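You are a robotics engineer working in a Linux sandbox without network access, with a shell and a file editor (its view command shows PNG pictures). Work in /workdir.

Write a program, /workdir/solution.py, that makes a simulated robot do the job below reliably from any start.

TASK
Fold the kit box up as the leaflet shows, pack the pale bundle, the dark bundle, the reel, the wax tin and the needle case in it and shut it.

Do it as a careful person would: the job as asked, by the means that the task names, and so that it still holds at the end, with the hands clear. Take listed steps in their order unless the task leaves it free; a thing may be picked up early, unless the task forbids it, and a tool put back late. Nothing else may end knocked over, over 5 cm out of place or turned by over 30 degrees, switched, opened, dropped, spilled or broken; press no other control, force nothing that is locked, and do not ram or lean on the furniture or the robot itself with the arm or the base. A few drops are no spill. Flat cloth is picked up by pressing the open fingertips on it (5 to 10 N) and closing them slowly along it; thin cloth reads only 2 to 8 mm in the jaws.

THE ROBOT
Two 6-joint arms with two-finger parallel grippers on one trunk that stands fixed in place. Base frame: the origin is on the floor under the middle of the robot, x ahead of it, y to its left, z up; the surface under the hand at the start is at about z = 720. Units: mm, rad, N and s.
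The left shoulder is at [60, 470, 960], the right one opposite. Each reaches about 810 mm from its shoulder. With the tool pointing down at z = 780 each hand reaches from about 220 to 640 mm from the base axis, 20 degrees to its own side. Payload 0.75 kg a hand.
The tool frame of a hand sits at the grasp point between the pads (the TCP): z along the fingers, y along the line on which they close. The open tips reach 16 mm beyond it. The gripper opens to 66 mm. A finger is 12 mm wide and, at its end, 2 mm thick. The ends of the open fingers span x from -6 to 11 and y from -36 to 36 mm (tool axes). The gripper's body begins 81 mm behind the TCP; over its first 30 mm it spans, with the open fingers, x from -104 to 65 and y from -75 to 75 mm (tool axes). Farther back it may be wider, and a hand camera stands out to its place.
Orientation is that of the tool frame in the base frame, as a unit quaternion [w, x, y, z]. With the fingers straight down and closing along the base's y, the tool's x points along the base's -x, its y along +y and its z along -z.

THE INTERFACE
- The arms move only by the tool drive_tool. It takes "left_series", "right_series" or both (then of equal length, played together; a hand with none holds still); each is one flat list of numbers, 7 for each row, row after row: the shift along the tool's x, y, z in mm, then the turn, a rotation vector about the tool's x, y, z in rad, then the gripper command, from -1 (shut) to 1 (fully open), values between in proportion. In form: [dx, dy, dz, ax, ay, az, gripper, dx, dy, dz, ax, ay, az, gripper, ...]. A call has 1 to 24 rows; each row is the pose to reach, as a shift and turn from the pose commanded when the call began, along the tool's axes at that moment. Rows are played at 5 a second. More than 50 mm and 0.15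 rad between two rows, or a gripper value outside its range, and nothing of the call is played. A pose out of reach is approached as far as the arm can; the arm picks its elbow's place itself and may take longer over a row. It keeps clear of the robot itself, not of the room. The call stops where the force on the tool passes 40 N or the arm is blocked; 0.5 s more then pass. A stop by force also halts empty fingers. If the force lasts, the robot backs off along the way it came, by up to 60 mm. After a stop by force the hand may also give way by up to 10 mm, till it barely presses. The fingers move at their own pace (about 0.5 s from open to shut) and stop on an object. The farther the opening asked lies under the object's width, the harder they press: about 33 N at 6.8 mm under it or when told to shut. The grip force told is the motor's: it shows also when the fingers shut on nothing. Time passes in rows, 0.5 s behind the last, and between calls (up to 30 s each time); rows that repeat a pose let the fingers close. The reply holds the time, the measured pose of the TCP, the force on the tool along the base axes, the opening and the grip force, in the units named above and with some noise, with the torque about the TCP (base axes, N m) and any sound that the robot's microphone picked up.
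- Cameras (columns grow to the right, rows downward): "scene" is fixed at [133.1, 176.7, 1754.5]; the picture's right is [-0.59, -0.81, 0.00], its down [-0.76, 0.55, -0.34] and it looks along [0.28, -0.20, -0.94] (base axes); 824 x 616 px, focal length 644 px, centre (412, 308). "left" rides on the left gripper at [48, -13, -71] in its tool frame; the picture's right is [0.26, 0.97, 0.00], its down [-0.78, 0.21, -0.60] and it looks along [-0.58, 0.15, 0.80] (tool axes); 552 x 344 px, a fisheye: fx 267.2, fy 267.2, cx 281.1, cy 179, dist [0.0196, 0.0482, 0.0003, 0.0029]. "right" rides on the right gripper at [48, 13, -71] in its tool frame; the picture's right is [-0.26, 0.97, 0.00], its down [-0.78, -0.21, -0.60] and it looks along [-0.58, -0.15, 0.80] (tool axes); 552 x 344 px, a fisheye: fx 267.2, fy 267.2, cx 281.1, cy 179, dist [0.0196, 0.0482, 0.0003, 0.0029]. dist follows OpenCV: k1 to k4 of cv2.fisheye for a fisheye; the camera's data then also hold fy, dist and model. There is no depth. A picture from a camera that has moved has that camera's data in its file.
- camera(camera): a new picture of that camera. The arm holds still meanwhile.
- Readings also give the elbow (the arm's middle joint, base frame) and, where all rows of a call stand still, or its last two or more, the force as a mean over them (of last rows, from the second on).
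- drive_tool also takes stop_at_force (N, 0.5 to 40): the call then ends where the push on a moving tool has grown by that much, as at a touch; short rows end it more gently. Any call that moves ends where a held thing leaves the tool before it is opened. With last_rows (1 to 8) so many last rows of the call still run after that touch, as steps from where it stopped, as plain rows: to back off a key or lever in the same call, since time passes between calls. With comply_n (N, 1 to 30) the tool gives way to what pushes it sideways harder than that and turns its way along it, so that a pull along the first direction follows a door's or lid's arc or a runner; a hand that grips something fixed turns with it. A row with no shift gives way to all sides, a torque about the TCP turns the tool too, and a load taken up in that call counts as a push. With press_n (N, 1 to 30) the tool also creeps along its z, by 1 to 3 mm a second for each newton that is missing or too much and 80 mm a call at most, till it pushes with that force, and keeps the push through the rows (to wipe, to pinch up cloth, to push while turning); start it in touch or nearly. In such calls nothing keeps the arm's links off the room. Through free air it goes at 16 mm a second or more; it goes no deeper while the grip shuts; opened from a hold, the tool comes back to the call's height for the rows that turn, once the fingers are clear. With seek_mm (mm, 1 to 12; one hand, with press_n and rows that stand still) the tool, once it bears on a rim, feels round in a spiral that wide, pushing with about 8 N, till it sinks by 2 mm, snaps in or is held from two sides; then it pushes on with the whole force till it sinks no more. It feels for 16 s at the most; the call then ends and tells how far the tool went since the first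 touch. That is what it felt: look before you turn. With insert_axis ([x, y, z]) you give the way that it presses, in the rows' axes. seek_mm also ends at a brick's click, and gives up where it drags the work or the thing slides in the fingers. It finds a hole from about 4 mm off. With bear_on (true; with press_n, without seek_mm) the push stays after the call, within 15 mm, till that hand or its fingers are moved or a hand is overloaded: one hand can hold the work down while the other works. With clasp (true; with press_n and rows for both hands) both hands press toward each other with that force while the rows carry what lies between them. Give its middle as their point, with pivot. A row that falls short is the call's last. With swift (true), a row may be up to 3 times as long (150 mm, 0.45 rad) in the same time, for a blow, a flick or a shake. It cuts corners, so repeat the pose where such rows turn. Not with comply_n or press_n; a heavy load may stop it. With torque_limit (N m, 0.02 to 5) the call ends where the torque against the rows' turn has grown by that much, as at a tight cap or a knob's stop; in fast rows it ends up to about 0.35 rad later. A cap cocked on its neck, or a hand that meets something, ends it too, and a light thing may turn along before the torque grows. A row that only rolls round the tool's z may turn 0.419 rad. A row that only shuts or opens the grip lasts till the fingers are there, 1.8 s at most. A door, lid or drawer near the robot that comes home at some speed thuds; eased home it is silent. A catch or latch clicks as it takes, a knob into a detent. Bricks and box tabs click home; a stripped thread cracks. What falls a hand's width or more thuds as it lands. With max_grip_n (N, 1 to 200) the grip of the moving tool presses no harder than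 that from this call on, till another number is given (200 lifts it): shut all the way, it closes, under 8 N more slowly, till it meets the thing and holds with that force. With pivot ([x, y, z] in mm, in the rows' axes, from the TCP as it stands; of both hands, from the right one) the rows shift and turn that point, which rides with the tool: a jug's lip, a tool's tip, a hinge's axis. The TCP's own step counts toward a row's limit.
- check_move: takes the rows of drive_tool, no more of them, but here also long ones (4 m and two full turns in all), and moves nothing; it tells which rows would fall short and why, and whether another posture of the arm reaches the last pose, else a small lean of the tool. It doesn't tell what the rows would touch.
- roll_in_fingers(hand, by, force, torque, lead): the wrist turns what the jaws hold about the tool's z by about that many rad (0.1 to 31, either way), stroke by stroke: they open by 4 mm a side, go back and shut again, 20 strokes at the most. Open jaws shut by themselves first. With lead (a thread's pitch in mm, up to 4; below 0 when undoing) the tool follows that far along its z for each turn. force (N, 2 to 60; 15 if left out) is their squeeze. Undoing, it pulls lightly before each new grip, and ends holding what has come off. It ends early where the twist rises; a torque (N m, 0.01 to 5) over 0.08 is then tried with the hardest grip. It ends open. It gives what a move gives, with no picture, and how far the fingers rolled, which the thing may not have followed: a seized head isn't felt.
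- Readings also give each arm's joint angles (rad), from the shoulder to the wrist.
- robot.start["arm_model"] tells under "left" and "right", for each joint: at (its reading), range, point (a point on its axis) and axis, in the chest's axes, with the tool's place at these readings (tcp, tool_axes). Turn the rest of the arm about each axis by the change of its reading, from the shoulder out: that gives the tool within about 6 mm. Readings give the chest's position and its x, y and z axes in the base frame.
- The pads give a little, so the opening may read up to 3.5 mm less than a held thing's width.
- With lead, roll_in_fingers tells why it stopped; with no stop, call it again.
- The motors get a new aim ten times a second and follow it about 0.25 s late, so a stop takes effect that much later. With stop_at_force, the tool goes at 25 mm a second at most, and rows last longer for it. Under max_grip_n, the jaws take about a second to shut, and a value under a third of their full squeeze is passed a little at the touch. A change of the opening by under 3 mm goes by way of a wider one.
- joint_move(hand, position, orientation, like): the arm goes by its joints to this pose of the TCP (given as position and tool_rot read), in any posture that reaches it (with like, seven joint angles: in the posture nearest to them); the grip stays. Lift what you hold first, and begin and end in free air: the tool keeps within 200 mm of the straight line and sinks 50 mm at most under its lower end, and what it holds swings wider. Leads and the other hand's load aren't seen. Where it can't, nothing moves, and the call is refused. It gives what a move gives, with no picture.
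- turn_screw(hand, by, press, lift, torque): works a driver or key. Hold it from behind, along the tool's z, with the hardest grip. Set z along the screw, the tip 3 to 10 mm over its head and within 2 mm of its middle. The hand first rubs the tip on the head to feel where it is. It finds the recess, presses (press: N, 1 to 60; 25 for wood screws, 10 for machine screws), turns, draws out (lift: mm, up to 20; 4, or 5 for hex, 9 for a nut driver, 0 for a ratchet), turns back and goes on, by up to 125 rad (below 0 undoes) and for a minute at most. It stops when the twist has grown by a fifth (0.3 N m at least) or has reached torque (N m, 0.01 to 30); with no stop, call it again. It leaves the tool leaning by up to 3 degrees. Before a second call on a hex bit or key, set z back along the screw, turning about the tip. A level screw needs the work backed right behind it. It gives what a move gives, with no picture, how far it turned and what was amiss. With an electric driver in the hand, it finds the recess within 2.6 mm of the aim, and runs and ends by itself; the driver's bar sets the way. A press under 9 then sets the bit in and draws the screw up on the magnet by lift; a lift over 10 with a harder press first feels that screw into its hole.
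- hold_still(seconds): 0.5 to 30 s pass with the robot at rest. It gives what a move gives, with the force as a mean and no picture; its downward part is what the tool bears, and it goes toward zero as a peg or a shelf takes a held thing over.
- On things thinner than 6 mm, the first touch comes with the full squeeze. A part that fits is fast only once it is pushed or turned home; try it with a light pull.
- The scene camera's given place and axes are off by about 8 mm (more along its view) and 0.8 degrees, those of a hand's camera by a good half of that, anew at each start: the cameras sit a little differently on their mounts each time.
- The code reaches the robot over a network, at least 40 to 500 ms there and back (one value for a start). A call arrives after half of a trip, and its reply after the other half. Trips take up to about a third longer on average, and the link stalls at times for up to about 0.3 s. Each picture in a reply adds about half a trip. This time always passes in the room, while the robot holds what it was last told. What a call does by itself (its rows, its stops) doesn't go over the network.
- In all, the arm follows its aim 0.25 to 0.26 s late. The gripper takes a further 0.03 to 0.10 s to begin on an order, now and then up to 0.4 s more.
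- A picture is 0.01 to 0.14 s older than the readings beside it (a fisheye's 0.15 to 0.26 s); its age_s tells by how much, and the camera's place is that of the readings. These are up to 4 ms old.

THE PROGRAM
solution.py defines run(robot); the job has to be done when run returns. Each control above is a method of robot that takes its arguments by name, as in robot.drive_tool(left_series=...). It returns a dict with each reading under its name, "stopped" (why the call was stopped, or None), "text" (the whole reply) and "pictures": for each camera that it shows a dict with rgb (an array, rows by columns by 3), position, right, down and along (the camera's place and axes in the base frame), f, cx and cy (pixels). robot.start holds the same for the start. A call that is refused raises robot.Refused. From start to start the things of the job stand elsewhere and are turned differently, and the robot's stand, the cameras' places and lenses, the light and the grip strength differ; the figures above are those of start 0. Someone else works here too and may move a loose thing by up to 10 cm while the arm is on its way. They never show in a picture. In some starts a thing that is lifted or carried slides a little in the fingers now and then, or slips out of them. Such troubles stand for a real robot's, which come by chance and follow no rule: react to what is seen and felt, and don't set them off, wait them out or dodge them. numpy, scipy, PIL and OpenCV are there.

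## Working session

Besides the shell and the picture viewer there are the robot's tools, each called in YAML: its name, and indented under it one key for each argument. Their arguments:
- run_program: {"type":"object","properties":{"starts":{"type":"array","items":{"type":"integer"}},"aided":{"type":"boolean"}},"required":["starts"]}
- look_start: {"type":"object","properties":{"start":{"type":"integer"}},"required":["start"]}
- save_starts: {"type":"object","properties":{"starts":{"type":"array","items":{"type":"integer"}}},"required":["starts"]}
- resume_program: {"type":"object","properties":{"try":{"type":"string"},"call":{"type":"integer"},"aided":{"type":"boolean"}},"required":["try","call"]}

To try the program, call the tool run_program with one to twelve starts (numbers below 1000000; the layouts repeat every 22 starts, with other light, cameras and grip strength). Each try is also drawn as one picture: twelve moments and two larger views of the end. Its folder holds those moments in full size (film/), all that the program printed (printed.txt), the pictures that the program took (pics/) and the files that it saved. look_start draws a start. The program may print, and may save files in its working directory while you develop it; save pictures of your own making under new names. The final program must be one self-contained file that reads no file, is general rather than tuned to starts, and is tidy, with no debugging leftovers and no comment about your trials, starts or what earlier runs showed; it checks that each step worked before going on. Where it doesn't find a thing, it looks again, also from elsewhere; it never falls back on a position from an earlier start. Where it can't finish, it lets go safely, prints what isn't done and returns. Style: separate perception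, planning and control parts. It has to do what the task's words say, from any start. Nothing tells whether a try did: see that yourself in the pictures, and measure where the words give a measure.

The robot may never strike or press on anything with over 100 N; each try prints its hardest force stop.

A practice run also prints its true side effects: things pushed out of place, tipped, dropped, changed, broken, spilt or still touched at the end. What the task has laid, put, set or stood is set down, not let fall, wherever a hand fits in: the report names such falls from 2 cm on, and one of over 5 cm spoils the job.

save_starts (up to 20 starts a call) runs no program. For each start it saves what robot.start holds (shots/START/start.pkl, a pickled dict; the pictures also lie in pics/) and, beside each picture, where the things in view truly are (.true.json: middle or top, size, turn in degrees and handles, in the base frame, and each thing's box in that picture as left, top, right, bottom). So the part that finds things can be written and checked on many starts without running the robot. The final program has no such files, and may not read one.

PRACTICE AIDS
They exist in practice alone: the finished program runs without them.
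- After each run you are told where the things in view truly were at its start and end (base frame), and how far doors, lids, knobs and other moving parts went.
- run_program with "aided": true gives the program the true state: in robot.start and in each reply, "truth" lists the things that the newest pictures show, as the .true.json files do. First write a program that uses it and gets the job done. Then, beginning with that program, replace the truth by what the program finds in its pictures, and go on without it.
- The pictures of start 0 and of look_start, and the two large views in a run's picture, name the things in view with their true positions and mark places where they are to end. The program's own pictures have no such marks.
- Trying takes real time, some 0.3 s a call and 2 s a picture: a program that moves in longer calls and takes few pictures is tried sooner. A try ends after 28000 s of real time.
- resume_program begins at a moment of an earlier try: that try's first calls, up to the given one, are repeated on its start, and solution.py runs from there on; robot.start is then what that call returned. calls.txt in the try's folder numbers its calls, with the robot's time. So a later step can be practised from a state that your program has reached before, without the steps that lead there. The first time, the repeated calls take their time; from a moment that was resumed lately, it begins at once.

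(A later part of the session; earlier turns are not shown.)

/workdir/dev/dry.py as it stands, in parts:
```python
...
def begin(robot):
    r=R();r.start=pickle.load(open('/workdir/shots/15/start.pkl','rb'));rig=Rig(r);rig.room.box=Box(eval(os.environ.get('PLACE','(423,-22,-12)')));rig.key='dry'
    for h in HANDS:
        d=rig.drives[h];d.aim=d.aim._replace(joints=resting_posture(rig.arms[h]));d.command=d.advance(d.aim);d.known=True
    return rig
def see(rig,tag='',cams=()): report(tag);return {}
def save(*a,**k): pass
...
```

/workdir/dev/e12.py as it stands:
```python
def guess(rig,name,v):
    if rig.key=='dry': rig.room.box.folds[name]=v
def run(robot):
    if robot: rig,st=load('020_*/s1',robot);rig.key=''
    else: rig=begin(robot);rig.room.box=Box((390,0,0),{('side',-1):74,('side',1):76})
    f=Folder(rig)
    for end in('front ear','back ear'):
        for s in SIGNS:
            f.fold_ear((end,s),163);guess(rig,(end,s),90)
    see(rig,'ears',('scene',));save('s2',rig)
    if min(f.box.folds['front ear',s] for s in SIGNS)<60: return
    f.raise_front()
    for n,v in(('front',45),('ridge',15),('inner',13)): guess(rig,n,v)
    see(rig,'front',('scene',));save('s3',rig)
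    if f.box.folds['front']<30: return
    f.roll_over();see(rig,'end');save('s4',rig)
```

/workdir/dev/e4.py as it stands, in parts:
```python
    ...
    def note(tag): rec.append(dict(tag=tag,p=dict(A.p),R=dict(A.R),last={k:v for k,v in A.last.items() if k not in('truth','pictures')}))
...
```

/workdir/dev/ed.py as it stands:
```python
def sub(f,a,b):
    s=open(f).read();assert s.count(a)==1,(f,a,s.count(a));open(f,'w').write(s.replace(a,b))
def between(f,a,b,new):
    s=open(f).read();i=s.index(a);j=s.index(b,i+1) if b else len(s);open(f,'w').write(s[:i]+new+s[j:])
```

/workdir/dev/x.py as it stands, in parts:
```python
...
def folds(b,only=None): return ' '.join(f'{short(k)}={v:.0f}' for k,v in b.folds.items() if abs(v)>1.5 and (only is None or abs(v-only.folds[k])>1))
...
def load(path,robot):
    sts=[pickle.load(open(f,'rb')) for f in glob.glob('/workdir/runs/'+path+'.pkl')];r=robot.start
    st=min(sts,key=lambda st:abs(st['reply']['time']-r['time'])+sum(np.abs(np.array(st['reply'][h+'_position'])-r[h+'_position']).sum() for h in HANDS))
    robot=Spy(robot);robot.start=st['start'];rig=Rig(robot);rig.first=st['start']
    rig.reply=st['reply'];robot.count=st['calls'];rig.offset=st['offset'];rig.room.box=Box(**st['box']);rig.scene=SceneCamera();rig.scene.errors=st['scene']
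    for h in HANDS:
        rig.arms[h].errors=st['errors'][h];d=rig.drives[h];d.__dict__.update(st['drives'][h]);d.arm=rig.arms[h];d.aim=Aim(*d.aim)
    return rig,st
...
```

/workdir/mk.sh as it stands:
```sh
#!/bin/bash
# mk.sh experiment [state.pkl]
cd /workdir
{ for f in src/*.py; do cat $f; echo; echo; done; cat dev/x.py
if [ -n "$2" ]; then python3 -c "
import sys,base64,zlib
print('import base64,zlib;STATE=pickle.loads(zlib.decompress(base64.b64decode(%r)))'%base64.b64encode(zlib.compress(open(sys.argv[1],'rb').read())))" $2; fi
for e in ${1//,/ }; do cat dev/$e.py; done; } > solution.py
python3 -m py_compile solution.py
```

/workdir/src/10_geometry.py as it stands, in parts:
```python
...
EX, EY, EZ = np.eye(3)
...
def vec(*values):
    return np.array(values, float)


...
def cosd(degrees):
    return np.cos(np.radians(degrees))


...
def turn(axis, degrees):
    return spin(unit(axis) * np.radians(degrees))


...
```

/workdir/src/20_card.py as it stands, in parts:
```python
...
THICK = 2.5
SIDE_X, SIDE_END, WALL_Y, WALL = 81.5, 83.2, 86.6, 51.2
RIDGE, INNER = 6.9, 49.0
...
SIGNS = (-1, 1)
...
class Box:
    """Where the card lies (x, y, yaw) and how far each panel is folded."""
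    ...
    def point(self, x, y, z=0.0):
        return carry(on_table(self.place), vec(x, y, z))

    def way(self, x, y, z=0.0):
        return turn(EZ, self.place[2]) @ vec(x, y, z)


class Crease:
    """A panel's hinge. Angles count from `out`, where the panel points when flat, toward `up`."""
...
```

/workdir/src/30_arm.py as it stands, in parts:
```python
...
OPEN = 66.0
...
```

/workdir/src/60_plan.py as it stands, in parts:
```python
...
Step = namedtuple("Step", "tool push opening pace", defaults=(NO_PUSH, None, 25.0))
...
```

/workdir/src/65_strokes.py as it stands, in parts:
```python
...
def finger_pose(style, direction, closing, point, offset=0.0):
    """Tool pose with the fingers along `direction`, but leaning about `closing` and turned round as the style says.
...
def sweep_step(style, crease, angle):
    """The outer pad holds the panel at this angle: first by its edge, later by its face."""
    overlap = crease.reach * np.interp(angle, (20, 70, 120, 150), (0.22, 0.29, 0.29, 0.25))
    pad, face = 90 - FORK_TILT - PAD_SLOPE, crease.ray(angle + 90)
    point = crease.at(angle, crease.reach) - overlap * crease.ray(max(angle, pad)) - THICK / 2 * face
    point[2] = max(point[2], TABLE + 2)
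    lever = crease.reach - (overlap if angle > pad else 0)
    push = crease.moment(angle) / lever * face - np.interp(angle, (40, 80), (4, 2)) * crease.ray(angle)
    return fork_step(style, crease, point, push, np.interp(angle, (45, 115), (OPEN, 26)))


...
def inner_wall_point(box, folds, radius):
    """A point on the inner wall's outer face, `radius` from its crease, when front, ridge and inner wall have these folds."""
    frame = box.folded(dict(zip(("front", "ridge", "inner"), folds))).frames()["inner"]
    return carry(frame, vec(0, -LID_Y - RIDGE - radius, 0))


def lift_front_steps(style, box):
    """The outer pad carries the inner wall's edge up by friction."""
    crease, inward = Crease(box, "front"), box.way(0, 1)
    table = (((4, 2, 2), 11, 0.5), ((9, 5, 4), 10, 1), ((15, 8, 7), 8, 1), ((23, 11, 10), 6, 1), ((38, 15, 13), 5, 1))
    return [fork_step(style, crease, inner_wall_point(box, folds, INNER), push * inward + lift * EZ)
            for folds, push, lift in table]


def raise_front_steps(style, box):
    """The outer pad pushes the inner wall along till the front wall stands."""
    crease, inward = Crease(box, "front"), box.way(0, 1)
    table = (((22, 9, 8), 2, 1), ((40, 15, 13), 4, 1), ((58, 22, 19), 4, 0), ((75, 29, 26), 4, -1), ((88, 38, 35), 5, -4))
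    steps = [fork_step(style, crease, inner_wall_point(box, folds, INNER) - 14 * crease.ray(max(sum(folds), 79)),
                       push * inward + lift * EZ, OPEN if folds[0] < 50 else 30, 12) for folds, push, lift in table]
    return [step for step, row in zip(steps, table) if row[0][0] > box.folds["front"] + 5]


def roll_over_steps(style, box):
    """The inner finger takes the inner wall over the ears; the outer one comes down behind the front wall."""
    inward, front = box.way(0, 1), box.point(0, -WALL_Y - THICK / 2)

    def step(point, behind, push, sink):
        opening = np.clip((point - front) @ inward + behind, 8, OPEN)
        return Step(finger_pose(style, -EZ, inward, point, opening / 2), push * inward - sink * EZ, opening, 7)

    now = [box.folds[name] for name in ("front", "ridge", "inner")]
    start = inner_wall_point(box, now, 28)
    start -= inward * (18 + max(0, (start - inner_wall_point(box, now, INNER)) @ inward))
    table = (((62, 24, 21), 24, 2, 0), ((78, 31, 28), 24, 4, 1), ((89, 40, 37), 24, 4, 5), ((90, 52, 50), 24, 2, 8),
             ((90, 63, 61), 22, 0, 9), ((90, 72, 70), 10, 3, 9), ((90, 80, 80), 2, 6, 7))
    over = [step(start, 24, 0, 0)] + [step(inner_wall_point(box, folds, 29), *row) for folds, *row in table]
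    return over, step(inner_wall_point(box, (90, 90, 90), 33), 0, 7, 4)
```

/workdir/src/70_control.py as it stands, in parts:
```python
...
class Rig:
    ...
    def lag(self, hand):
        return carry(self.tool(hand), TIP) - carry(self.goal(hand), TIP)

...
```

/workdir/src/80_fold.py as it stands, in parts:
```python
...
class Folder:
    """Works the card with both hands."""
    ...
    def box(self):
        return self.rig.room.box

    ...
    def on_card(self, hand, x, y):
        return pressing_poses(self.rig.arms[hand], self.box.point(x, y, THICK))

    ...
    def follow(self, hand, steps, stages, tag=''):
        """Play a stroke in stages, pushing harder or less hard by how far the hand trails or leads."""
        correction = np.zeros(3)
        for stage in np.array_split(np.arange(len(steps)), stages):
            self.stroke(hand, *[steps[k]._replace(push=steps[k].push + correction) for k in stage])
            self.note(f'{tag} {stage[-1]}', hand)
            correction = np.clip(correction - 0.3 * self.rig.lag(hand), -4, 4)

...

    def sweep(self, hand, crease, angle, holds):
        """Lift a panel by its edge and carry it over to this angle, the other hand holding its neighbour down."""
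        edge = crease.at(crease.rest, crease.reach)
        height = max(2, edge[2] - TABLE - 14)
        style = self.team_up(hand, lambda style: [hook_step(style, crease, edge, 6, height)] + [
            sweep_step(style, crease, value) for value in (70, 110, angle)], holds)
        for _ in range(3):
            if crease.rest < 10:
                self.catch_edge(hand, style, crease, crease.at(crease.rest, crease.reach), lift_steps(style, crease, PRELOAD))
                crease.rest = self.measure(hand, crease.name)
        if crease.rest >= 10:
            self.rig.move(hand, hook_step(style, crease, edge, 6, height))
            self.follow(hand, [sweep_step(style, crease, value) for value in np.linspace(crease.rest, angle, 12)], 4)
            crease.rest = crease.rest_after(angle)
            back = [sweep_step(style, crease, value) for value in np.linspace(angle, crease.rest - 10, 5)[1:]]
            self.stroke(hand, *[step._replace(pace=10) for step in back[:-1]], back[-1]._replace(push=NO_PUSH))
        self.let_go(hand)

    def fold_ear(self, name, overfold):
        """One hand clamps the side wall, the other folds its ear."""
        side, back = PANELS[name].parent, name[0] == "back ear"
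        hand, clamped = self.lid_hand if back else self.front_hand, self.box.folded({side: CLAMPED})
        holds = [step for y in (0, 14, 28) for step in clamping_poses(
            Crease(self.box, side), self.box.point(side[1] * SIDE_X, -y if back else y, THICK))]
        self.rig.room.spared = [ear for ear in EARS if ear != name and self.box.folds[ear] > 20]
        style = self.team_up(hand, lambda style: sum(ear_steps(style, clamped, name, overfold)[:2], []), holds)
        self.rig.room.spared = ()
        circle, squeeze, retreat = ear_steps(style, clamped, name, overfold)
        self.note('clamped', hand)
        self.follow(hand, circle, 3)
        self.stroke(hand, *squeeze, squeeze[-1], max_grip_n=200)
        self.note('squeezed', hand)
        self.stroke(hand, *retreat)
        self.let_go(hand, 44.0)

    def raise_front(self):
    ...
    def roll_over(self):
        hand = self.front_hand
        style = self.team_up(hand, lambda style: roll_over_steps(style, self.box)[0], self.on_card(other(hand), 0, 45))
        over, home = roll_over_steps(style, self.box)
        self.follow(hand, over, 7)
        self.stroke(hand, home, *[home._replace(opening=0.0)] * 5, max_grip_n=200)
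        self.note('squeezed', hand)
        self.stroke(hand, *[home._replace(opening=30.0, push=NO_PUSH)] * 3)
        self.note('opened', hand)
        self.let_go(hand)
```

```bash
cd /workdir; cut -c1-170 runs/023_*/log.txt
```

```text
   Style(lean=35, flip=1) 16.0
  clamped  r [-115.2 -110.5   37.5] lag [-5.  -2.9 -2.9] F [ 6  4 -7] w 8.3 | holder [ 0.  -0.   0.2] #228 sL=85
   2       r [ -97.2 -112.2   33. ] lag [-2.9  2.9  0.6] F [-7 -2  5] w 27.0 | holder [ 0.2 -0.   0.1] #230 sL=85 feL=22
   5       r [-74.  -92.4  34. ] lag [ 5.1 -0.8  1.6] F [-5 -5  3] w 58.0 | holder [0.  0.  0.1] #232 feL=87 sL=85
   8       r [-100.8  -44.4   33.3] lag [-17.6   9.5   0.9] F [-5 -6  4] w 49.1 | holder [ 0.1 -0.1  0.2] #234 feL=172 sL=85
  squeezed r [-79.6 -41.7  32.4] lag [-3.3  1.7  0. ] F [-4 -4  3] w 15.2 | holder [-0.2 -0.4  0.1] #236 feL=167 sL=85
## measure t=363 call 240 [402.6  -3.6   4.3] sL=85 feL=93 sR=76
## measure t=371 call 245 [404.1  -3.6   4.4] sL=75 feL=93 sR=76
   Style(lean=-30, flip=1) 30.0
  clamped  r [ 110.2 -106.5   40.5] lag [-0.3  0.7  0.5] F [ 8  4 -6] w 9.3 | holder [ 0.5 -0.2  0.2] #262 sR=85
   2       r [  93.4 -113.4   34.9] lag [-1.1  1.6  2.9] F [ 6  3 -4] w 27.0 | holder [ 0.3 -0.3  0.2] #264 feR=30 sR=86
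   5       r [ 69.2 -82.8  31.8] lag [-9.9  8.7 -0.2] F [-8 -6  4] w 57.5 | holder [ 0.4 -0.2  0.1] #266 feR=99 sR=85
   8       r [103.5 -69.9  34.5] lag [ 20.2 -16.2   2.5] F [-13  -7   2] w 49.9 | holder [ 0.3 -0.1  0.2] #268 sR=85 feR=165
  squeezed r [ 79.6 -47.8  31.3] lag [ 3.2 -4.7 -0.7] F [11  5 -4] w 12.9 | holder [-0.4 -0.2  0.1] #270 feR=167 sR=86
## measure t=416 call 274 [405.2  -3.1   3.8] sL=74 feL=93 sR=85 feR=91
## measure t=425 call 279 [396.7  -1.6   3.7] sL=74 feL=93 sR=76 feR=91
   Style(lean=-15, flip=1) 40.0
  clamped  l [-110.4  106.6   39.1] lag [-0.2 -0.3  0.2] F [ 1 -2  3] w 7.2 | holder [0.6 0.6 0.1] #292 sL=84
   2       l [-97.4 110.4  32.8] lag [-3.1 -4.1  2. ] F [-8  5  6] w 26.7 | holder [0.9 0.7 0.1] #294 sL=85 beL=24
   5       l [-73.2  91.2  31.8] lag [5.9 0.4 0.9] F [-5  8  2] w 57.3 | holder [0.9 0.8 0.1] #296 sL=84 beL=92
   8       l [-98.7  47.5  30.2] lag [-15.4  -5.7  -0.6] F [-3  9  3] w 49.3 | holder [0.8 1.3 0.1] #298 sL=84 beL=172
  squeezed l [-77.5  42.7  29.6] lag [-1.1  0.1 -1.3] F [-6  9  2] w 15.4 | holder [ 0.3  1.8 -0. ] #300 sL=84 beL=167
## measure t=466 call 304 [399.1   3.4   4.6] sL=84 feL=92 beL=94 sR=76 feR=91
## measure t=474 call 309 [403.4   4.5   5.2] sL=75 feL=88 beL=94 sR=76 feR=91
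   Style(lean=35, flip=1) 30.0
  clamped  l [108.7 109.4  38. ] lag [-1.8  2.  -2.3] F [ 8 -4 -4] w 7.5 | holder [0.2 0.1 0.3] #326 sR=85
   2       l [ 94.1 114.1  34.8] lag [-0.4 -1.1  2.5] F [11 -6 -5] w 26.2 | holder [0.2 0.2 0.3] #328 sR=86 beR=28
   5       l [69.7 83.2 32.3] lag [-9.4 -8.5 -0.1] F [-8  6  4] w 57.6 | holder [0.3 0.1 0.1] #330 beR=98 sR=85
   8       l [107.5  66.   34.8] lag [24.3 12.2  2.4] F [-11   8   4] w 50.2 | holder [ 0.3 -0.1  0.2] #332 sR=85 beR=172
  squeezed l [84.9 46.6 33.2] lag [8.6 3.3 0.9] F [-5  8  3] w 15.4 | holder [ 1.5 -1.   0.1] #334 beR=165 sR=85
## measure t=518 call 338 [407.3   7.9   3.4] sL=75 feL=88 beL=93 sR=85 feR=91 beR=92
## measure t=527 call 343 [400.7   7.3   2.2] sL=74 feL=88 beL=93 sR=76 feR=91 beR=92
## ears t=531 call 345 [400.8   7.1   2.1] sL=74 feL=88 beL=93 sR=76 feR=91 beR=92
saved s2 after call 345
   Style(lean=5, flip=1) 44.0
  down     r [   2.1 -167.     3.4] lag [-2.6 -0.1 -0.4] F [-5 -5 18] w 65.8 | holder [ 1.2 -0.9 -0. ] #362 
  shove    r [   1.9 -164.1    3.6] lag [-0.2  1.4  0.2] F [ -6 -15  15] w 66.0 | holder [ 1.2 -0.9 -0. ] #364 
  shove    r [   2.  -161.6    3.6] lag [0.1 0.9 0. ] F [ -5 -18  15] w 66.1 | holder [ 1.2 -0.9 -0.1] #366 
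  shove    r [   2.3 -161.7    3.6] lag [ 0.3 -1.5 -0.1] F [ -9 -24  15] w 66.1 | holder [ 1.3 -0.8 -0.1] #368 
   offset 0.7393718100405045 -0.30951346015046965
  lifted   r [  -6.4 -104.7   89.9] lag [-8.8 15.4  3.8] F [ 1  0 -6] w 65.7 | holder [ 1.7 -1.4 -0.1] #370 
## measure t=572 call 373 [404.3   5.8   1.9] sL=74 feL=88 beL=93 sR=76 feR=91 beR=92
  down     r [   2.9 -169.2    3.5] lag [-1.7 -2.3 -0.4] F [-8 -6 18] w 65.9 | holder [ 2.  -1.6 -0.1] #375 
  shove    r [   3.2 -169.3    3.2] lag [ 0.3 -1.6 -0.3] F [ -8 -16  17] w 66.0 | holder [ 2.  -1.5 -0.2] #377 
  shove    r [   3.1 -168.     3.4] lag [-0.1 -0.2  0.3] F [ -4 -16  19] w 66.0 | holder [ 2.1 -1.9 -0.2] #379 
  shove    r [   2.  -161.5    4. ] lag [-1.   5.   0.6] F [ -3 -18  11] w 66.0 | holder [ 1.8 -1.9 -0.1] #381 
   offset 0.5394430322043341 0.17030500074088195
  lifted   r [  -3.6 -107.9   90. ] lag [-5.8 12.   3.5] F [-1 -1 -4] w 65.9 | holder [ 2.  -1.9 -0.1] #383 inner=11 ridge=23 front=42
## measure t=585 call 386 [404.7   5.3   2.1] front=15 ridge=9 sL=74 feL=88 beL=93 sR=76 feR=91 beR=92
   1       r [   1.3 -106.6   77.3] lag [-3.4  7.3  2.4] F [ 6  4 -5] w 65.9 | holder [ 2.  -2.1 -0.1] #389 inner=7 ridge=18 front=47
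   3       r [  5.8 -60.6  87.6] lag [1.  1.2 0.6] F [ -8 -10   1] w 30.6 | holder [ 2.1 -2.  -0.1] #391 inner=7 ridge=18 front=89 feL=90
   4       r [  6.8 -38.6  71.5] lag [ 2.1 -1.8 -1.1] F [ -6 -11   4] w 30.8 | holder [ 2.2 -2.  -0.1] #393 inner=13 ridge=36 front=100 feR=140 feL=129
## measure t=597 call 397 [405.    5.1   2. ] front=49 ridge=15 inner=2 sL=69 feL=93 beL=93 sR=73 feR=91 beR=92
## measure t=608 call 402 [405.2   5.    2. ] front=49 ridge=15 inner=2 sL=69 feL=93 beL=93 sR=73 feR=91 beR=92
## front t=612 call 404 [405.4   5.    2. ] front=49 ridge=15 inner=2 sL=69 feL=93 beL=93 sR=73 feR=91 beR=92
saved s3 after call 404
   Style(lean=-5, flip=1) 34.0
   1       r [   1.3 -103.9   81.5] lag [-3.4  4.  -0.3] F [-7 -8  2] w 7.3 | holder [ 0.5 -0.5  0. ] #416 inner=5 ridge=20 front=78
   2       r [  2.  -88.4  77.8] lag [-2.7  4.8 -1.2] F [ -9 -10   2] w 36.9 | holder [ 0.7 -0.6 -0.1] #418 inner=6 ridge=23 front=95 feR=110 feL=106
   3       r [  4.1 -80.3  65.9] lag [-0.6  3.3 -0.6] F [-9 -9  6] w 56.3 | holder [ 0.8 -0.6 -0.1] #420 ridge=45 inner=13 front=100 feR=132 feL=126
   4       r [  5.2 -77.8  61.3] lag [0.5 4.3 8.9] F [-6 -2 20] w 59.0 | holder [ 0.9 -0.7 -0.2] #422 ridge=50 inner=15 front=101 feR=138 feL=137 sR=70
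   5       r [  5.3 -75.4  58.2] lag [ 0.6  7.3 17.4] F [-7  0 30] w 54.1 | holder [ 1.1 -0.7 -0.3] #424 ridge=56 inner=16 front=101 feR=143 feL=142
   !! 425 drive_tool ['stopped in row 2 (right hand): the force on the tool passed its limit at 40 N (the readings are from after the stop); the commanded pose is now the
   6       r [  5.  -66.5  57.1] lag [0. 0. 0.] F [1 1 5] w 35.5 #426 ridge=59 inner=15 front=100 feR=145 feL=144 sR=76
   7       r [  5.8 -59.5  57.2] lag [ 1.  19.8 29.9] F [-8 -6 29] w 21.1 | holder [ 0.3 -0.  -0.4] #428 inner=13 ridge=62 front=99 feR=144 feL=144 sR=77
  squeezed r [  5.8 -51.3  56.7] lag [ 1.1 31.9 36.9] F [ 0 -1 29] w 0.0 | holder [ 0.8 -0.7 -0.4] #430 inner=13 ridge=64 front=98 feR=146 feL=146 sR=79
  opened   r [  5.  -48.6  58.4] lag [ 0.3 34.6 38.6] F [ 3 12 23] w 28.6 | holder [ 0.8 -1.1 -0.3] #432 inner=10 ridge=79 front=86 feR=139 feL=139 sR=79
## measure t=651 call 435 [407.2   3.5   2. ] front=57 ridge=42 inner=4 sL=75 feL=93 beL=93 sR=76 feR=91 beR=92
## measure t=658 call 440 [407.1   3.3   2. ] front=57 ridge=42 inner=4 sL=75 feL=93 beL=93 sR=76 feR=91 beR=92
## end t=665 call 447 [407.2   3.2   2. ] front=57 ridge=42 inner=4 sL=75 feL=93 beL=93 sR=76 feR=91 beR=92
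saved s4 after call 447
```

```bash
cd /workdir; ls runs/023_start13/pics | grep png | tail -32 | tr '\n' ' '; grep -n -E "^(39[0-9]|41[4-9]|42[0-9]|43[0-9])" runs/023_start13/calls.txt | cut -c1-90 | head -12
```

```text
406_right.png 408_right.png 410_right.png 412_right.png 414_right.png 417_right.png 419_right.png 421_right.png 423_right.png 425_right.png 427_right.png 430_right.png 433_right.png 436_right.png 438_right.png 442_right.png 447_left.png 449_scene.png 461_right.png 463_right.png 465_right.png 467_right.png 469_right.png 471_right.png 473_right.png 476_right.png 478_right.png 481_right.png 486_left.png 489_scene.png 491_left.png 493_right.png 390:390 591.4 s drive_tool
391:391 591.5 s camera
392:392 592.8 s drive_tool
393:393 592.9 s camera
394:394 595.2 s drive_tool
395:395 596.6 s drive_tool
396:396 597.7 s drive_tool
397:397 597.8 s camera
398:398 603.3 s drive_tool
399:399 605.7 s drive_tool
414:414 630.9 s drive_tool
415:415 633.7 s drive_tool
```

```bash
cd /workdir; python3 dev/tile.py --s 0.75 --c 400,-40 --h 200 23 3 438 442 447 449 463 465 467 473 486
```

```text
(no output)
```

View /workdir/tmp/a.png

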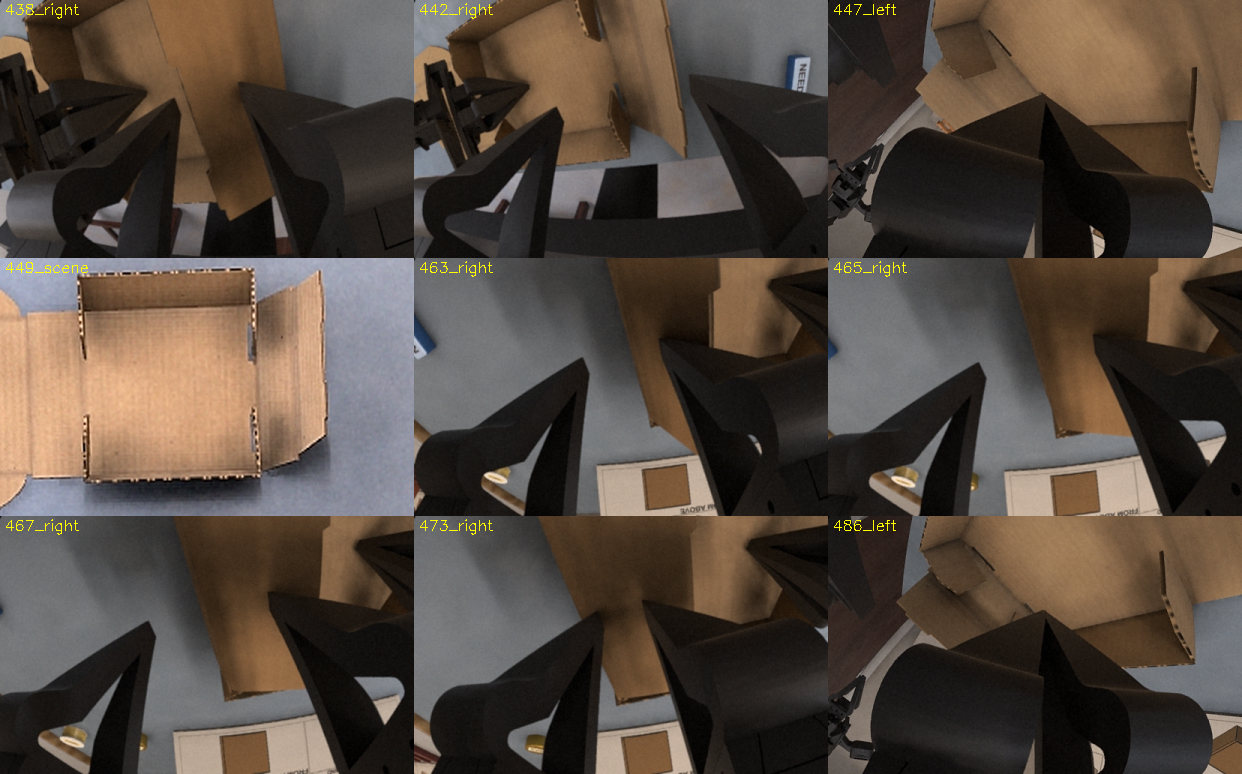

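```bash
cd /workdir; python3 - <<'E'
exec(open('dev/ed.py').read())
between('src/65_strokes.py','def roll_over_steps',None,'''def roll_over_steps(style, box):
    """The inner finger takes the inner wall over the ears; the outer one comes down behind the front wall."""
    inward, front = box.way(0, 1), box.point(0, -WALL_Y - THICK / 2)

    def step(point, tilt, behind, push, sink):
        opening = np.clip(((point - front) @ inward + behind) / cosd(tilt), 8, OPEN)
        axes = turn(np.cross(inward, EZ), tilt)
        return Step(finger_pose(style, -axes @ EZ, axes @ inward, point, opening / 2), push * inward - sink * EZ, opening, 7)

    now = [box.folds[name] for name in ("front", "ridge", "inner")]
    start = inner_wall_point(box, now, 28)
    start -= inward * (12 + max(0, (start - inner_wall_point(box, now, INNER)) @ inward))
    table = (((64, 20, 7), 18, 10, 2, 0), ((78, 27, 10), 18, 10, 4, 1), ((87, 42, 14), 18, 8, 5, 2),
             ((89, 58, 19), 18, 7, 5, 4), ((89, 76, 26), 18, 5, 3, 6), ((89, 90, 36), 13, 3, 2, 7),
             ((89, 92, 55), 7, 2, 2, 7), ((90, 92, 72), 2, 1, 4, 6))
    over = [step(start, 18, 10, 0, 0)] + [step(inner_wall_point(box, folds, 33), *row) for folds, *row in table]
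    return over, step(inner_wall_point(box, (90, 90, 90), 35), 0, 0, 6, 4)
''')
sub('src/65_strokes.py','(20, 70, 120, 150), (0.22, 0.29, 0.29, 0.25))','(20, 70, 120, 150), (0.22, 0.29, 0.29, 0.22))')
sub('src/65_strokes.py',"((22, 9, 8), 2, 1), ((40, 15, 13), 4, 1), ((58, 22, 19), 4, 0), ((75, 29, 26), 4, -1), ((88, 38, 35), 5, -4))","((22, 12, 5), 2, 1), ((40, 17, 7), 3, 1), ((58, 20, 8), 3, 0), ((74, 24, 9), 4, -1), ((86, 30, 11), 4, -2))")
sub('src/65_strokes.py',"((4, 2, 2), 11, 0.5), ((9, 5, 4), 10, 1), ((15, 8, 7), 8, 1), ((23, 11, 10), 6, 1), ((38, 15, 13), 5, 1))","((4, 3, 1), 11, 0.5), ((9, 6, 3), 10, 1), ((15, 10, 5), 8, 1), ((23, 14, 7), 5, 1), ((38, 19, 9), 3, 1))")
sub('src/80_fold.py','correction = np.clip(correction - 0.3 * self.rig.lag(hand), -4, 4)','correction = np.clip(correction - vec(0.25, 0.25, 0.8) * self.rig.lag(hand), vec(-4, -4, -8), 4)')
sub('src/80_fold.py','def sweep(self, hand, crease, angle, holds):','def sweep(self, hand, crease, angle, holds, wait=0):')
sub('src/80_fold.py','''            self.follow(hand, [sweep_step(style, crease, value) for value in np.linspace(crease.rest, angle, 12)], 4)
''','''            self.follow(hand, [sweep_step(style, crease, value) for value in [*np.linspace(crease.rest, angle, 12), *[angle] * 3]], 5)
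            for _ in range(wait):
                self.rig.robot.hold_still(seconds=20)
                self.note('held', hand)
''')
sub('src/80_fold.py','self.box.folds[ear] > 20]','abs(self.box.folds[ear]) > 12]')
sub('src/80_fold.py','self.follow(hand, over, 7)','self.follow(hand, over, 9)')
open('dev/e13.py','w').write('''def guess(rig,name,v):
    if rig.key=='dry': rig.room.box.folds[name]=v
def crease(f,name,dx=0,dy=0):
    c=Crease(f.box,name);c.origin=c.origin+f.box.way(dx,dy);return c
def run(robot):
    if robot: rig,st=load('020_*/s1',robot);rig.key=''
    else: rig=begin(robot);rig.room.box=Box((390,0,0),{('side',-1):74,('side',1):76})
    f=Folder(rig)
    for s,angle,wait in((-1,140,2),(1,160,0),(-1,160,0)):
        if f.box.folds['side',s]<84:
            f.sweep('right',crease(f,('side',s),0,-30),angle,f.on_card('left',-45*s,15),wait if robot else 0);see(rig,'side',('scene',))
    for s in SIGNS:
        guess(rig,('side',s),87);guess(rig,('front ear',s),-34);guess(rig,('back ear',s),-34)
    save('s1',rig)
    for end in('front ear','back ear'):
        for s in SIGNS:
            f.fold_ear((end,s),160);guess(rig,(end,s),90)
    see(rig,'ears',('scene',));save('s2',rig)
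    if min(f.box.folds['front ear',s] for s in SIGNS)<60: return
    f.raise_front()
    for n,v in(('front',45),('ridge',15),('inner',3)): guess(rig,n,v)
    see(rig,'front',('scene',));save('s3',rig)
    if f.box.folds['front']<30: return
    f.roll_over();see(rig,'end');save('s4',rig)
''')
E
./mk.sh e13; time python3 dev/dry.py e13; python3 - <<'E'
import json,glob
f=sorted(glob.glob('/workdir/shots/13/pics/*scene.true.json'))[0];t=json.load(open(f));print(type(t), len(t)); print([x['name'] for x in (t if isinstance(t,list) else t['things'])])
E
```

```text
   Style(lean=-20, flip=-1) 22.0
side         {'step': 0.7, 'marginl': (0.2, 1), 'hands': 39, 'rooml': 28, 'marginr': (0.25, 4), 'roomr': 52} t=34
   Style(lean=40, flip=-1) 10.0
side         {'step': 0.73, 'marginl': (0.34, 1), 'hands': 38, 'rooml': 41, 'marginr': (0.27, 1), 'roomr': 23} t=78
   Style(lean=-20, flip=1) 22.0
side         {'step': 0.71, 'marginl': (0.2, 1), 'hands': 30, 'rooml': 28, 'marginr': (0.28, 4), 'roomr': 44} t=113
   Style(lean=15, flip=-1) 40.0
   Style(lean=-35, flip=1) 30.0
   Style(lean=-15, flip=1) 35.0
   Style(lean=35, flip=-1) 30.0
ears         {'step': 0.73, 'marginl': (0.14, 1), 'hands': 37, 'rooml': -3, 'marginr': (0.08, 4), 'roomr': 10} t=275
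   Style(lean=0, flip=-1) 34.0
   offset 1.5000000000000284 -1.1368683772161603e-13
front        {'step': 0.67, 'marginl': (0.34, 1), 'hands': 67, 'rooml': 22, 'marginr': (0.44, 1), 'roomr': 60} t=321
   Style(lean=0, flip=1) 34.0
end          {'step': 0.69, 'marginl': (0.35, 1), 'hands': 46, 'rooml': 29, 'marginr': (0.34, 1), 'roomr': 22} t=359
<class 'dict'> 2
['kit box', 'pale bundle', 'kit box inside', 'dark bundle', 'reel', 'wax tin', 'needle case', 'kit box inner wall', 'kit box wall top', 'kit box left front ear', 'kit box front wall', 'kit box left back ear', 'kit box left lid wing', 'kit box right front ear', 'kit box back wall', 'kit box lid']
real	0m31.931s
user	0m29.978s
sys	0m1.943s
```

resume_program:
  try: "020_start13"
  call: 212
  aided: true

```text
start 13: the program ran to its end; ended at 826 s after 328 calls; force stops 0; side effects: none; picture: runs/024_start13/film.png
truly, at the start (base frame, mm): kit box middle [479.0, -29.0, 721.0], turned 11.0 degrees; pale bundle middle [573.0, 300.0, 732.0], turned -73.0 degrees; kit box inside top [479.0, -27.0, 723.0], turned 11.0 degrees; dark bundle middle [463.0, 393.0, 732.0], turned -102.0 degrees; reel middle [625.0, -388.0, 732.0], turned 42.0 degrees; wax tin middle [649.0, -262.0, 730.0], turned -130.0 degrees; needle case middle [340.0, -301.0, 729.0], turned -179.0 degrees; kit box inner wall middle [512.0, -195.0, 721.0], turned to -0.0 degrees (shut 90.0, open 0.0); kit box wall top middle [506.0, -168.0, 721.0], turned to -0.0 degrees (shut 90.0, open 0.0); kit box left front ear middle [396.0, -160.0, 721.0], turned to -0.0 degrees (shut 90.0, open 0.0); kit box front wall middle [501.0, -139.0, 721.0], turned to -0.0 degrees (shut 90.0, open 0.0); kit box left back ear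 middle [353.0, 60.0, 721.0], turned to 0.0 degrees (shut 90.0, open 0.0); kit box left lid wing middle [342.0, 171.0, 721.0], turned to 0.0 degrees (shut 90.0, open 0.0); kit box right front ear middle [606.0, -119.0, 721.0], turned to -0.0 degrees (shut 90.0, open 0.0); kit box back wall middle [458.0, 81.0, 721.0], turned to -0.0 degrees (shut 90.0, open 0.0); kit box lid middle [437.0, 186.0, 721.0], turned to 0.0 degrees (shut 90.0, open 0.0)
truly, at the end (base frame, mm): kit box middle [397.0, -6.0, 721.0], turned 2.0 degrees; pale bundle middle [573.0, 300.0, 732.0], turned -73.0 degrees; kit box inside top [397.0, -4.0, 723.0], turned 2.0 degrees; dark bundle middle [463.0, 393.0, 732.0], turned -102.0 degrees; reel middle [625.0, -388.0, 732.0], turned 42.0 degrees; wax tin middle [649.0, -262.0, 730.0], turned -130.0 degrees; needle case middle [340.0, -301.0, 729.0], turned -179.0 degrees; kit box lid flap middle [384.0, 315.0, 722.0], turned to 0.0 degrees (shut 90.0, open 0.0); kit box left lid wing middle [291.0, 213.0, 722.0], turned to 0.1 degrees (shut 90.0, open 0.0); kit box lid middle [388.0, 213.0, 721.0], turned to -0.0 degrees (shut 90.0, open 0.0); kit box right lid wing middle [485.0, 220.0, 722.0], turned to 0.0 degrees (shut 90.0, open 0.0); pale slat middle [463.0, -606.0, 748.0], turned -90.0 degrees; kit box wall top middle [401.0, -124.0, 764.0], turned to 54.8 degrees (shut 90.0, open 0.0); gift tray middle [450.0, 585.0, 734.0], turned -90.0 degrees; kit box inner wall middle [401.0, -104.0, 784.0], turned to 32.9 degrees (shut 90.0, open 0.0); kit box front wall middle [401.0, -109.0, 741.0], turned to 50.7 degrees (shut 90.0, open 0.0)
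truly, parts that move: kit box inner wall turns from 90 (shut) to 0 (open) degrees: -0 at the start, -0.1 to 62.9 on the way, 32.9 at the end; kit box wall top turns from 90 (shut) to 0 (open) degrees: -0 at the start, -0 to 97.5 on the way, 54.8 at the end; kit box left front ear turns from 90 (shut) to 0 (open) degrees: -0 at the start, -76.7 to 171.9 on the way, 89.6 at the end; kit box front wall turns from 90 (shut) to 0 (open) degrees: -0 at the start, -0 to 91.6 on the way, 50.7 at the end; kit box left back ear turns from 90 (shut) to 0 (open) degrees: 0 at the start, -76.6 to 172 on the way, 92 at the end; kit box left lid wing turns from 90 (shut) to 0 (open) degrees: 0 at the start, 0 to 0.1 on the way, 0.1 at the end; kit box right front ear turns from 90 (shut) to 0 (open) degrees: -0 at the start, -17.5 to 166 on the way, 89.3 at the end; kit box back wall turns from 90 (shut) to 0 (open) degrees: -0 at the start, -0.5 to 0.4 on the way, 0 at the end
```

```bash
cd /workdir; cut -c1-170 runs/024_*/log.txt
```

```text
   Style(lean=-15, flip=1) 34.0
   2       r [-60.8 -29.6  38.2] lag [ 3.4 -4.1 -2.9] F [-6 -5  2] w 42.9 | holder [ 0.5 -0.3 -0. ] #227 sL=91
   5       r [-47.3 -29.6  41.1] lag [10.6 -4.2  1.1] F [-7 -5  3] w 33.0 | holder [ 0.4 -0.3 -0.1] #229 sL=118
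   8       r [-42.5 -28.6  33.4] lag [ 7.7 -3.2 -2.2] F [-9 -6  4] w 26.8 | holder [ 0.4 -0.3 -0.1] #231 sL=132
   11      r [-37.5 -28.7  29.1] lag [ 2.2 -3.2 -0.7] F [-11 -10  14] w 27.1 | holder [ 0.5 -0.3 -0.2] #233 sL=141 feL=-12 beL=-12
   14      r [-36.7 -28.6  28. ] lag [ 2.9 -3.2 -1.8] F [-11 -11  11] w 27.0 | holder [ 0.5 -0.3 -0.2] #235 sL=143 feL=-18 beL=-18
  held     r [-36.7 -28.6  28. ] lag [ 2.9 -3.2 -1.8] F [-11 -11  11] w 27.0 | holder [ 0.5 -0.3 -0.2] #237 sL=144 feL=-22 beL=-22
  held     r [-36.7 -28.6  28. ] lag [ 2.9 -3.2 -1.8] F [-11 -11  11] w 27.0 | holder [ 0.5 -0.3 -0.2] #239 sL=144 feL=-23 beL=-23
## measure t=398 call 243 [403.7  -1.9   4.7] sL=86 feL=-11 beL=-11 sR=76
## measure t=405 call 247 [403.6  -1.6   4.7] sL=86 feL=-11 beL=-11 sR=76
## side t=409 call 249 [403.5  -1.4   4.7] sL=86 feL=-11 beL=-11 sR=76
   Style(lean=35, flip=-1) 22.0
   2       r [ 56.1 -28.1  37.1] lag [-6.5 -2.  -5.5] F [15  7 -4] w 39.6 | holder [0.  0.2 0.2] #265 sL=71 sR=102
   5       r [ 35.2 -14.   39.5] lag [-19.6  12.1   0.2] F [14  7 -2] w 26.9 | holder [0.1 0.1 0.1] #267 sL=71 sR=135
   8       r [ 37.8 -28.4  32.9] lag [-3.7 -2.2  0.3] F [15  9  1] w 27.3 | holder [0.1 0.1 0.1] #269 sL=71 sR=139 feR=-8
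   11      r [ 51.6 -45.3  19. ] lag [ 20.  -19.2  -1.2] F [11  1 14] w 27.3 | holder [0.1 0.2 0.1] #271 sL=70 sR=141 feR=-14
   14      r [ 49.5 -43.3  19.5] lag [ 18.  -17.2  -0.7] F [17 -1 11] w 28.3 | holder [0.  0.1 0.1] #273 sL=70 sR=143 feR=-18
## measure t=446 call 277 [403.   -1.3   4.6] sL=70 feL=-11 beL=-11 sR=83 feR=-5 beR=-5
## measure t=454 call 281 [403.   -0.8   4.6] sL=70 feL=-11 beL=-11 sR=83 feR=-5 beR=-5
## side t=459 call 283 [403.   -0.6   4.6] sL=70 feL=-11 beL=-11 sR=83 feR=-5 beR=-5
   Style(lean=-15, flip=1) 34.0
   2       r [-56.6 -31.6  41.1] lag [ 7.5 -6.2 -0.1] F [-8 -6  3] w 42.3 | holder [0.3 0.  0. ] #299 sL=99
   5       r [-41.1 -34.1  37.1] lag [14.5 -8.7 -1.4] F [-8 -6  5] w 28.6 | holder [ 0.2 -0.   0. ] #301 sL=130
   8       r [-38.3 -30.5  27.3] lag [ 3.8 -5.1 -4.4] F [-10  -9   9] w 26.7 | holder [ 0.4  0.  -0.1] #303 sL=143 feL=-20 beL=-20
   11      r [-34.6 -28.   21.6] lag [-3.2 -2.6  2.9] F [-13 -19  28] w 27.1 | holder [ 0.6 -0.1  0.1] #305 sL=153 feL=-47 beL=-47
   14      r [-32.7 -28.1  16.3] lag [-1.3 -2.7 -2.4] F [ -5 -11  19] w 26.7 | holder [ 0.6 -0.1  0.2] #307 sL=161 feL=-77 beL=-77
## measure t=495 call 311 [403.5  -0.9   4.5] sL=92 feL=-37 beL=-37 sR=83 feR=-5 beR=-5
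## measure t=502 call 315 [403.6  -1.2   4.5] sL=92 feL=-37 beL=-37 sR=83 feR=-5 beR=-5
## side t=505 call 317 [403.8  -1.4   4.6] sL=92 feL=-37 beL=-37 sR=83 feR=-5 beR=-5
saved s1 after call 317
   Style(lean=15, flip=-1) 40.0
  clamped  r [-122.7  -88.    38.3] lag [ 0.2 -0.3 -0.6] F [ 1  1 -7] w 7.9 | holder [ 0.5 -0.5  0.1] #328 sL=84 beL=-34
   2       r [-103.3 -108.8   31.8] lag [-0.3  3.   0.9] F [-3 -2  3] w 9.3 | holder [ 0.5 -0.5  0.1] #330 feL=-2 sL=84 beL=-34
   5       r [-80.3 -97.4  31.4] lag [0.8 1.3 0.5] F [-7 -6  3] w 54.2 | holder [ 0.9 -0.8 -0.1] #332 feL=84 sL=85 beL=-34
   8       r [-98.9 -43.4  30.7] lag [-15.6   9.8  -0.1] F [-5 -7  3] w 49.5 | holder [ 1.2 -1.1 -0.1] #334 feL=172 sL=84 beL=-33
  squeezed r [-77.4 -39.1  30.2] lag [-2.4  3.5 -0.6] F [-7 -7  3] w 17.6 | holder [ 0.8 -1.4 -0. ] #336 feL=166 sL=84 beL=-33
## measure t=542 call 340 [406.1  -4.5   3.8] sL=84 feL=92 beL=-33 sR=83 feR=-5 beR=-5
## measure t=550 call 345 [412.3  -4.5   3.8] sL=84 feL=92 beL=-33 sR=83 feR=-5 beR=-5
   Style(lean=-25, flip=1) 35.0
  clamped  r [ 110.2 -104.    39.8] lag [-2.3  1.2  0.2] F [10  5 -2] w 8.0 | holder [0.3 0.  0.2] #362 sR=85
   2       r [  96.6 -112.7   34.9] lag [1.1 2.2 3.2] F [15  7 -6] w 24.8 | holder [ 0.1 -0.1  0.3] #364 feR=23 sR=86
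   5       r [ 65.7 -81.5  29.2] lag [-13.6  10.7  -2.4] F [-9 -7  4] w 57.5 | holder [ 0.4 -0.1  0.1] #366 feR=102 sR=85
   8       r [101.9 -67.9  34.6] lag [ 18.6 -14.5   3. ] F [-13  -8   2] w 50.0 | holder [-0.   0.1  0.2] #368 feR=166 sR=86
  squeezed r [ 77.4 -44.1  32.2] lag [ 2.4 -1.2  0.5] F [ 7  3 -7] w 16.2 | holder [-0.5  0.7  0.3] #370 feR=164 sR=86
## measure t=595 call 374 [412.5  -5.3   4. ] sL=84 feL=92 beL=-33 sR=85 feR=90 beR=-5
## measure t=603 call 379 [404.5  -3.3   4. ] sL=84 feL=92 beL=-33 sR=83 feR=90 beR=-5
   Style(lean=-15, flip=1) 35.0
  clamped  l [-123.    90.7   38.9] lag [-1.   0.3  0. ] F [-4  6  3] w 8.8 | holder [0.5 0.2 0.3] #396 feL=58
   2       l [-102.6  111.8   33.2] lag [-0.7 -0.7  2.3] F [ 3 -7 -5] w 11.7 | holder [0.5 0.3 0.3] #398 beL=-5 feL=58
   5       l [-81.2  98.8  29.7] lag [-0.4  0.9 -1.2] F [-6  7  3] w 54.5 | holder [0.7 0.4 0.7] #400 beL=78 feL=56
   8       l [-99.   48.3  30.9] lag [-15.7  -4.8   0. ] F [-5  9  2] w 49.8 | holder [0.7 0.6 0.6] #402 beL=172 feL=58
  squeezed l [-76.1  45.7  30.7] lag [-1.   3.1 -0.1] F [-4  7  4] w 18.0 | holder [0.3 0.9 0.6] #404 beL=162 feL=56
## measure t=649 call 408 [406.6  -2.4   4.1] sL=84 feL=56 beL=92 sR=83 feR=90 beR=-5
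## measure t=657 call 413 [411.3  -1.3   4.9] sL=84 feL=73 beL=92 sR=83 feR=90 beR=-5
   Style(lean=40, flip=1) 30.0
  clamped  l [112.7 105.7  40.6] lag [ 0.2 -0.2 -0.1] F [-10   5   4] w 7.0 | holder [ 0.1 -0.   0.5] #428 
   2       l [ 96.6 115.3  35.3] lag [ 1.1 -0.3  2.6] F [12 -6 -6] w 24.8 | holder [0.  0.  0.4] #430 beR=21
   5       l [66.8 84.5 29.6] lag [-12.5  -8.4  -3.1] F [-7  6  5] w 57.5 | holder [0.3 0.  0.3] #432 beR=94
   8       l [105.4  65.8  35.7] lag [22.2 11.7  3. ] F [-6  4  4] w 49.9 | holder [ 0.2 -0.2  0.3] #434 beR=167
  squeezed l [81.9 46.  33.1] lag [6.8 2.4 0.4] F [2 1 4] w 17.8 | holder [ 0.9 -0.9  0. ] #436 beR=161
## measure t=699 call 440 [414.    0.4   3.8] sL=84 feL=73 beL=92 sR=85 feR=90 beR=89
## measure t=708 call 445 [408.2  -0.9   2.9] sL=84 feL=73 beL=92 sR=83 feR=90 beR=89
## ears t=713 call 447 [408.2  -0.8   2.8] sL=84 feL=73 beL=92 sR=83 feR=90 beR=89
saved s2 after call 447
   Style(lean=5, flip=-1) 34.0
  down     r [   4.5 -167.1    3.6] lag [-0.3 -0.1 -0.2] F [-2 -2 13] w 65.8 | holder [ 0.3 -0.2  0.1] #463 
  shove    r [   4.  -165.6    3.6] lag [-0.4 -0.1  0. ] F [ -5 -14  13] w 66.0 | holder [ 0.4 -0.3 -0. ] #465 
  shove    r [   2.8 -161.9    3.4] lag [-1.2  2.3 -0.2] F [ -3 -15  12] w 66.1 | holder [ 0.4 -0.3 -0.1] #467 
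  shove    r [   3.  -161.4    3.3] lag [ 0.1 -1.  -0.1] F [ -4 -20  15] w 66.1 | holder [ 0.8 -0.5 -0.1] #469 
   offset 0.43168156360869653 -0.5124609288452575
  lifted   r [  -0.3 -114.1   86.5] lag [-3.3  5.3  0.3] F [ 2 -2 -6] w 66.0 | holder [ 0.8 -0.5 -0. ] #471 inner=10 ridge=22 front=40 feL=78
## measure t=747 call 474 [409.1  -1.4   2.9] front=13 ridge=8 sL=83 feL=73 beL=92 sR=83 feR=90 beR=89
   1       r [   1.2 -110.7   73.1] lag [-3.6  6.1 -0.5] F [ 2 -1 -7] w 66.0 | holder [ 0.9 -0.8 -0. ] #477 inner=7 ridge=18 front=44 feL=80
   3       r [  3.1 -74.2  92.4] lag [-1.7  1.6 -0.7] F [-7 -9  2] w 30.2 | holder [ 0.9 -0.8 -0. ] #479 inner=6 ridge=17 front=80
   4       r [  3.3 -52.4  88. ] lag [-1.4 -0.1 -1.2] F [ -9 -11   2] w 30.4 | holder [ 1.1 -0.8 -0. ] #481 inner=9 ridge=22 front=91 feR=97
## measure t=759 call 485 [409.3  -1.6   2.7] front=44 ridge=10 sL=83 feL=73 beL=92 sR=83 feR=90 beR=89
## measure t=765 call 489 [408.8  -1.3   2.8] front=44 ridge=10 sL=83 feL=92 beL=92 sR=83 feR=90 beR=89
## front t=769 call 491 [408.8  -1.3   2.8] front=44 ridge=10 sL=83 feL=92 beL=92 sR=83 feR=90 beR=89
saved s3 after call 491
   Style(lean=-5, flip=1) 34.0
   0       r [   6.2 -172.5   63.6] lag [ 1.4 -0.1 -0.3] F [-2  0  3] w 7.2 | holder [ 0.3 -0.2  0.2] #507 
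   1       r [  -0.9 -112.2   85.5] lag [-5.6  2.1 -0.8] F [-6 -6  2] w 7.1 | holder [ 0.3 -0.2  0.2] #509 ridge=12 front=74
   2       r [  1.4 -84.7  87.7] lag [-3.3  5.7  1.3] F [-3 -4  3] w 16.1 | holder [ 0.4 -0.2  0.2] #511 inner=5 ridge=15 front=91
   3       r [  2.7 -72.9  74.5] lag [-2.   4.8  1.4] F [-8 -6  5] w 38.4 | holder [ 0.4 -0.3  0.2] #513 inner=13 ridge=38 front=92 feR=102 feL=102
   4       r [  3.5 -69.1  58.2] lag [-1.2  3.5 -0.3] F [-7 -5  7] w 47.6 | holder [ 0.5 -0.3  0.2] #515 inner=15 ridge=58 front=92 feR=101 feL=101
   5       r [  3.6 -71.5  38.8] lag [-1.1 -0.8 -3.4] F [-6 -3  6] w 47.7 | holder [ 0.4 -0.4  0.2] #517 ridge=90 inner=16 front=86 feR=96 feL=95 sR=91
   6       r [  5.1 -75.   28.3] lag [ 0.4 -3.1 -2.4] F [-6 -2  7] w 39.2 | holder [ 0.4 -0.4  0.2] #519 ridge=87 inner=45 front=87 sR=92
   7       r [  6.4 -77.3  23.5] lag [ 1.7 -1.7 -0.8] F [-8 -5  5] w 27.3 | holder [ 0.4 -0.4  0.2] #521 ridge=97 inner=52 front=88 feL=90 sR=91
   8       r [  7.8 -79.   22.1] lag [3.1 0.2 1.2] F [-5 -6  6] w 20.5 | holder [ 0.5 -0.3  0.2] #523 inner=61 ridge=98 front=89 feL=90 sR=91
  squeezed r [  8.1 -79.7  21.8] lag [3.3 3.4 3.9] F [ -1 -10  10] w 19.3 | holder [ 0.5 -0.3  0.1] #525 inner=63 ridge=97 front=89 feL=90 sR=91
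  opened   r [ -2.  -75.9  18.9] lag [-6.7  7.3  1.1] F [2 3 2] w 28.1 | holder [ 0.4 -0.4  0.2] #527 inner=57 front=88 ridge=94 feL=90 sR=90
## measure t=813 call 530 [409.6  -1.8   2.5] front=51 ridge=55 inner=33 sL=83 feL=90 beL=92 sR=83 feR=89 beR=89
## measure t=819 call 534 [407.1   1.5   2.6] front=51 ridge=55 inner=33 sL=91 feL=90 beL=92 sR=83 feR=89 beR=89
## end t=825 call 540 [407.1   1.4   2.6] front=51 ridge=55 inner=33 sL=91 feL=90 beL=92 sR=83 feR=89 beR=89
saved s4 after call 540
```

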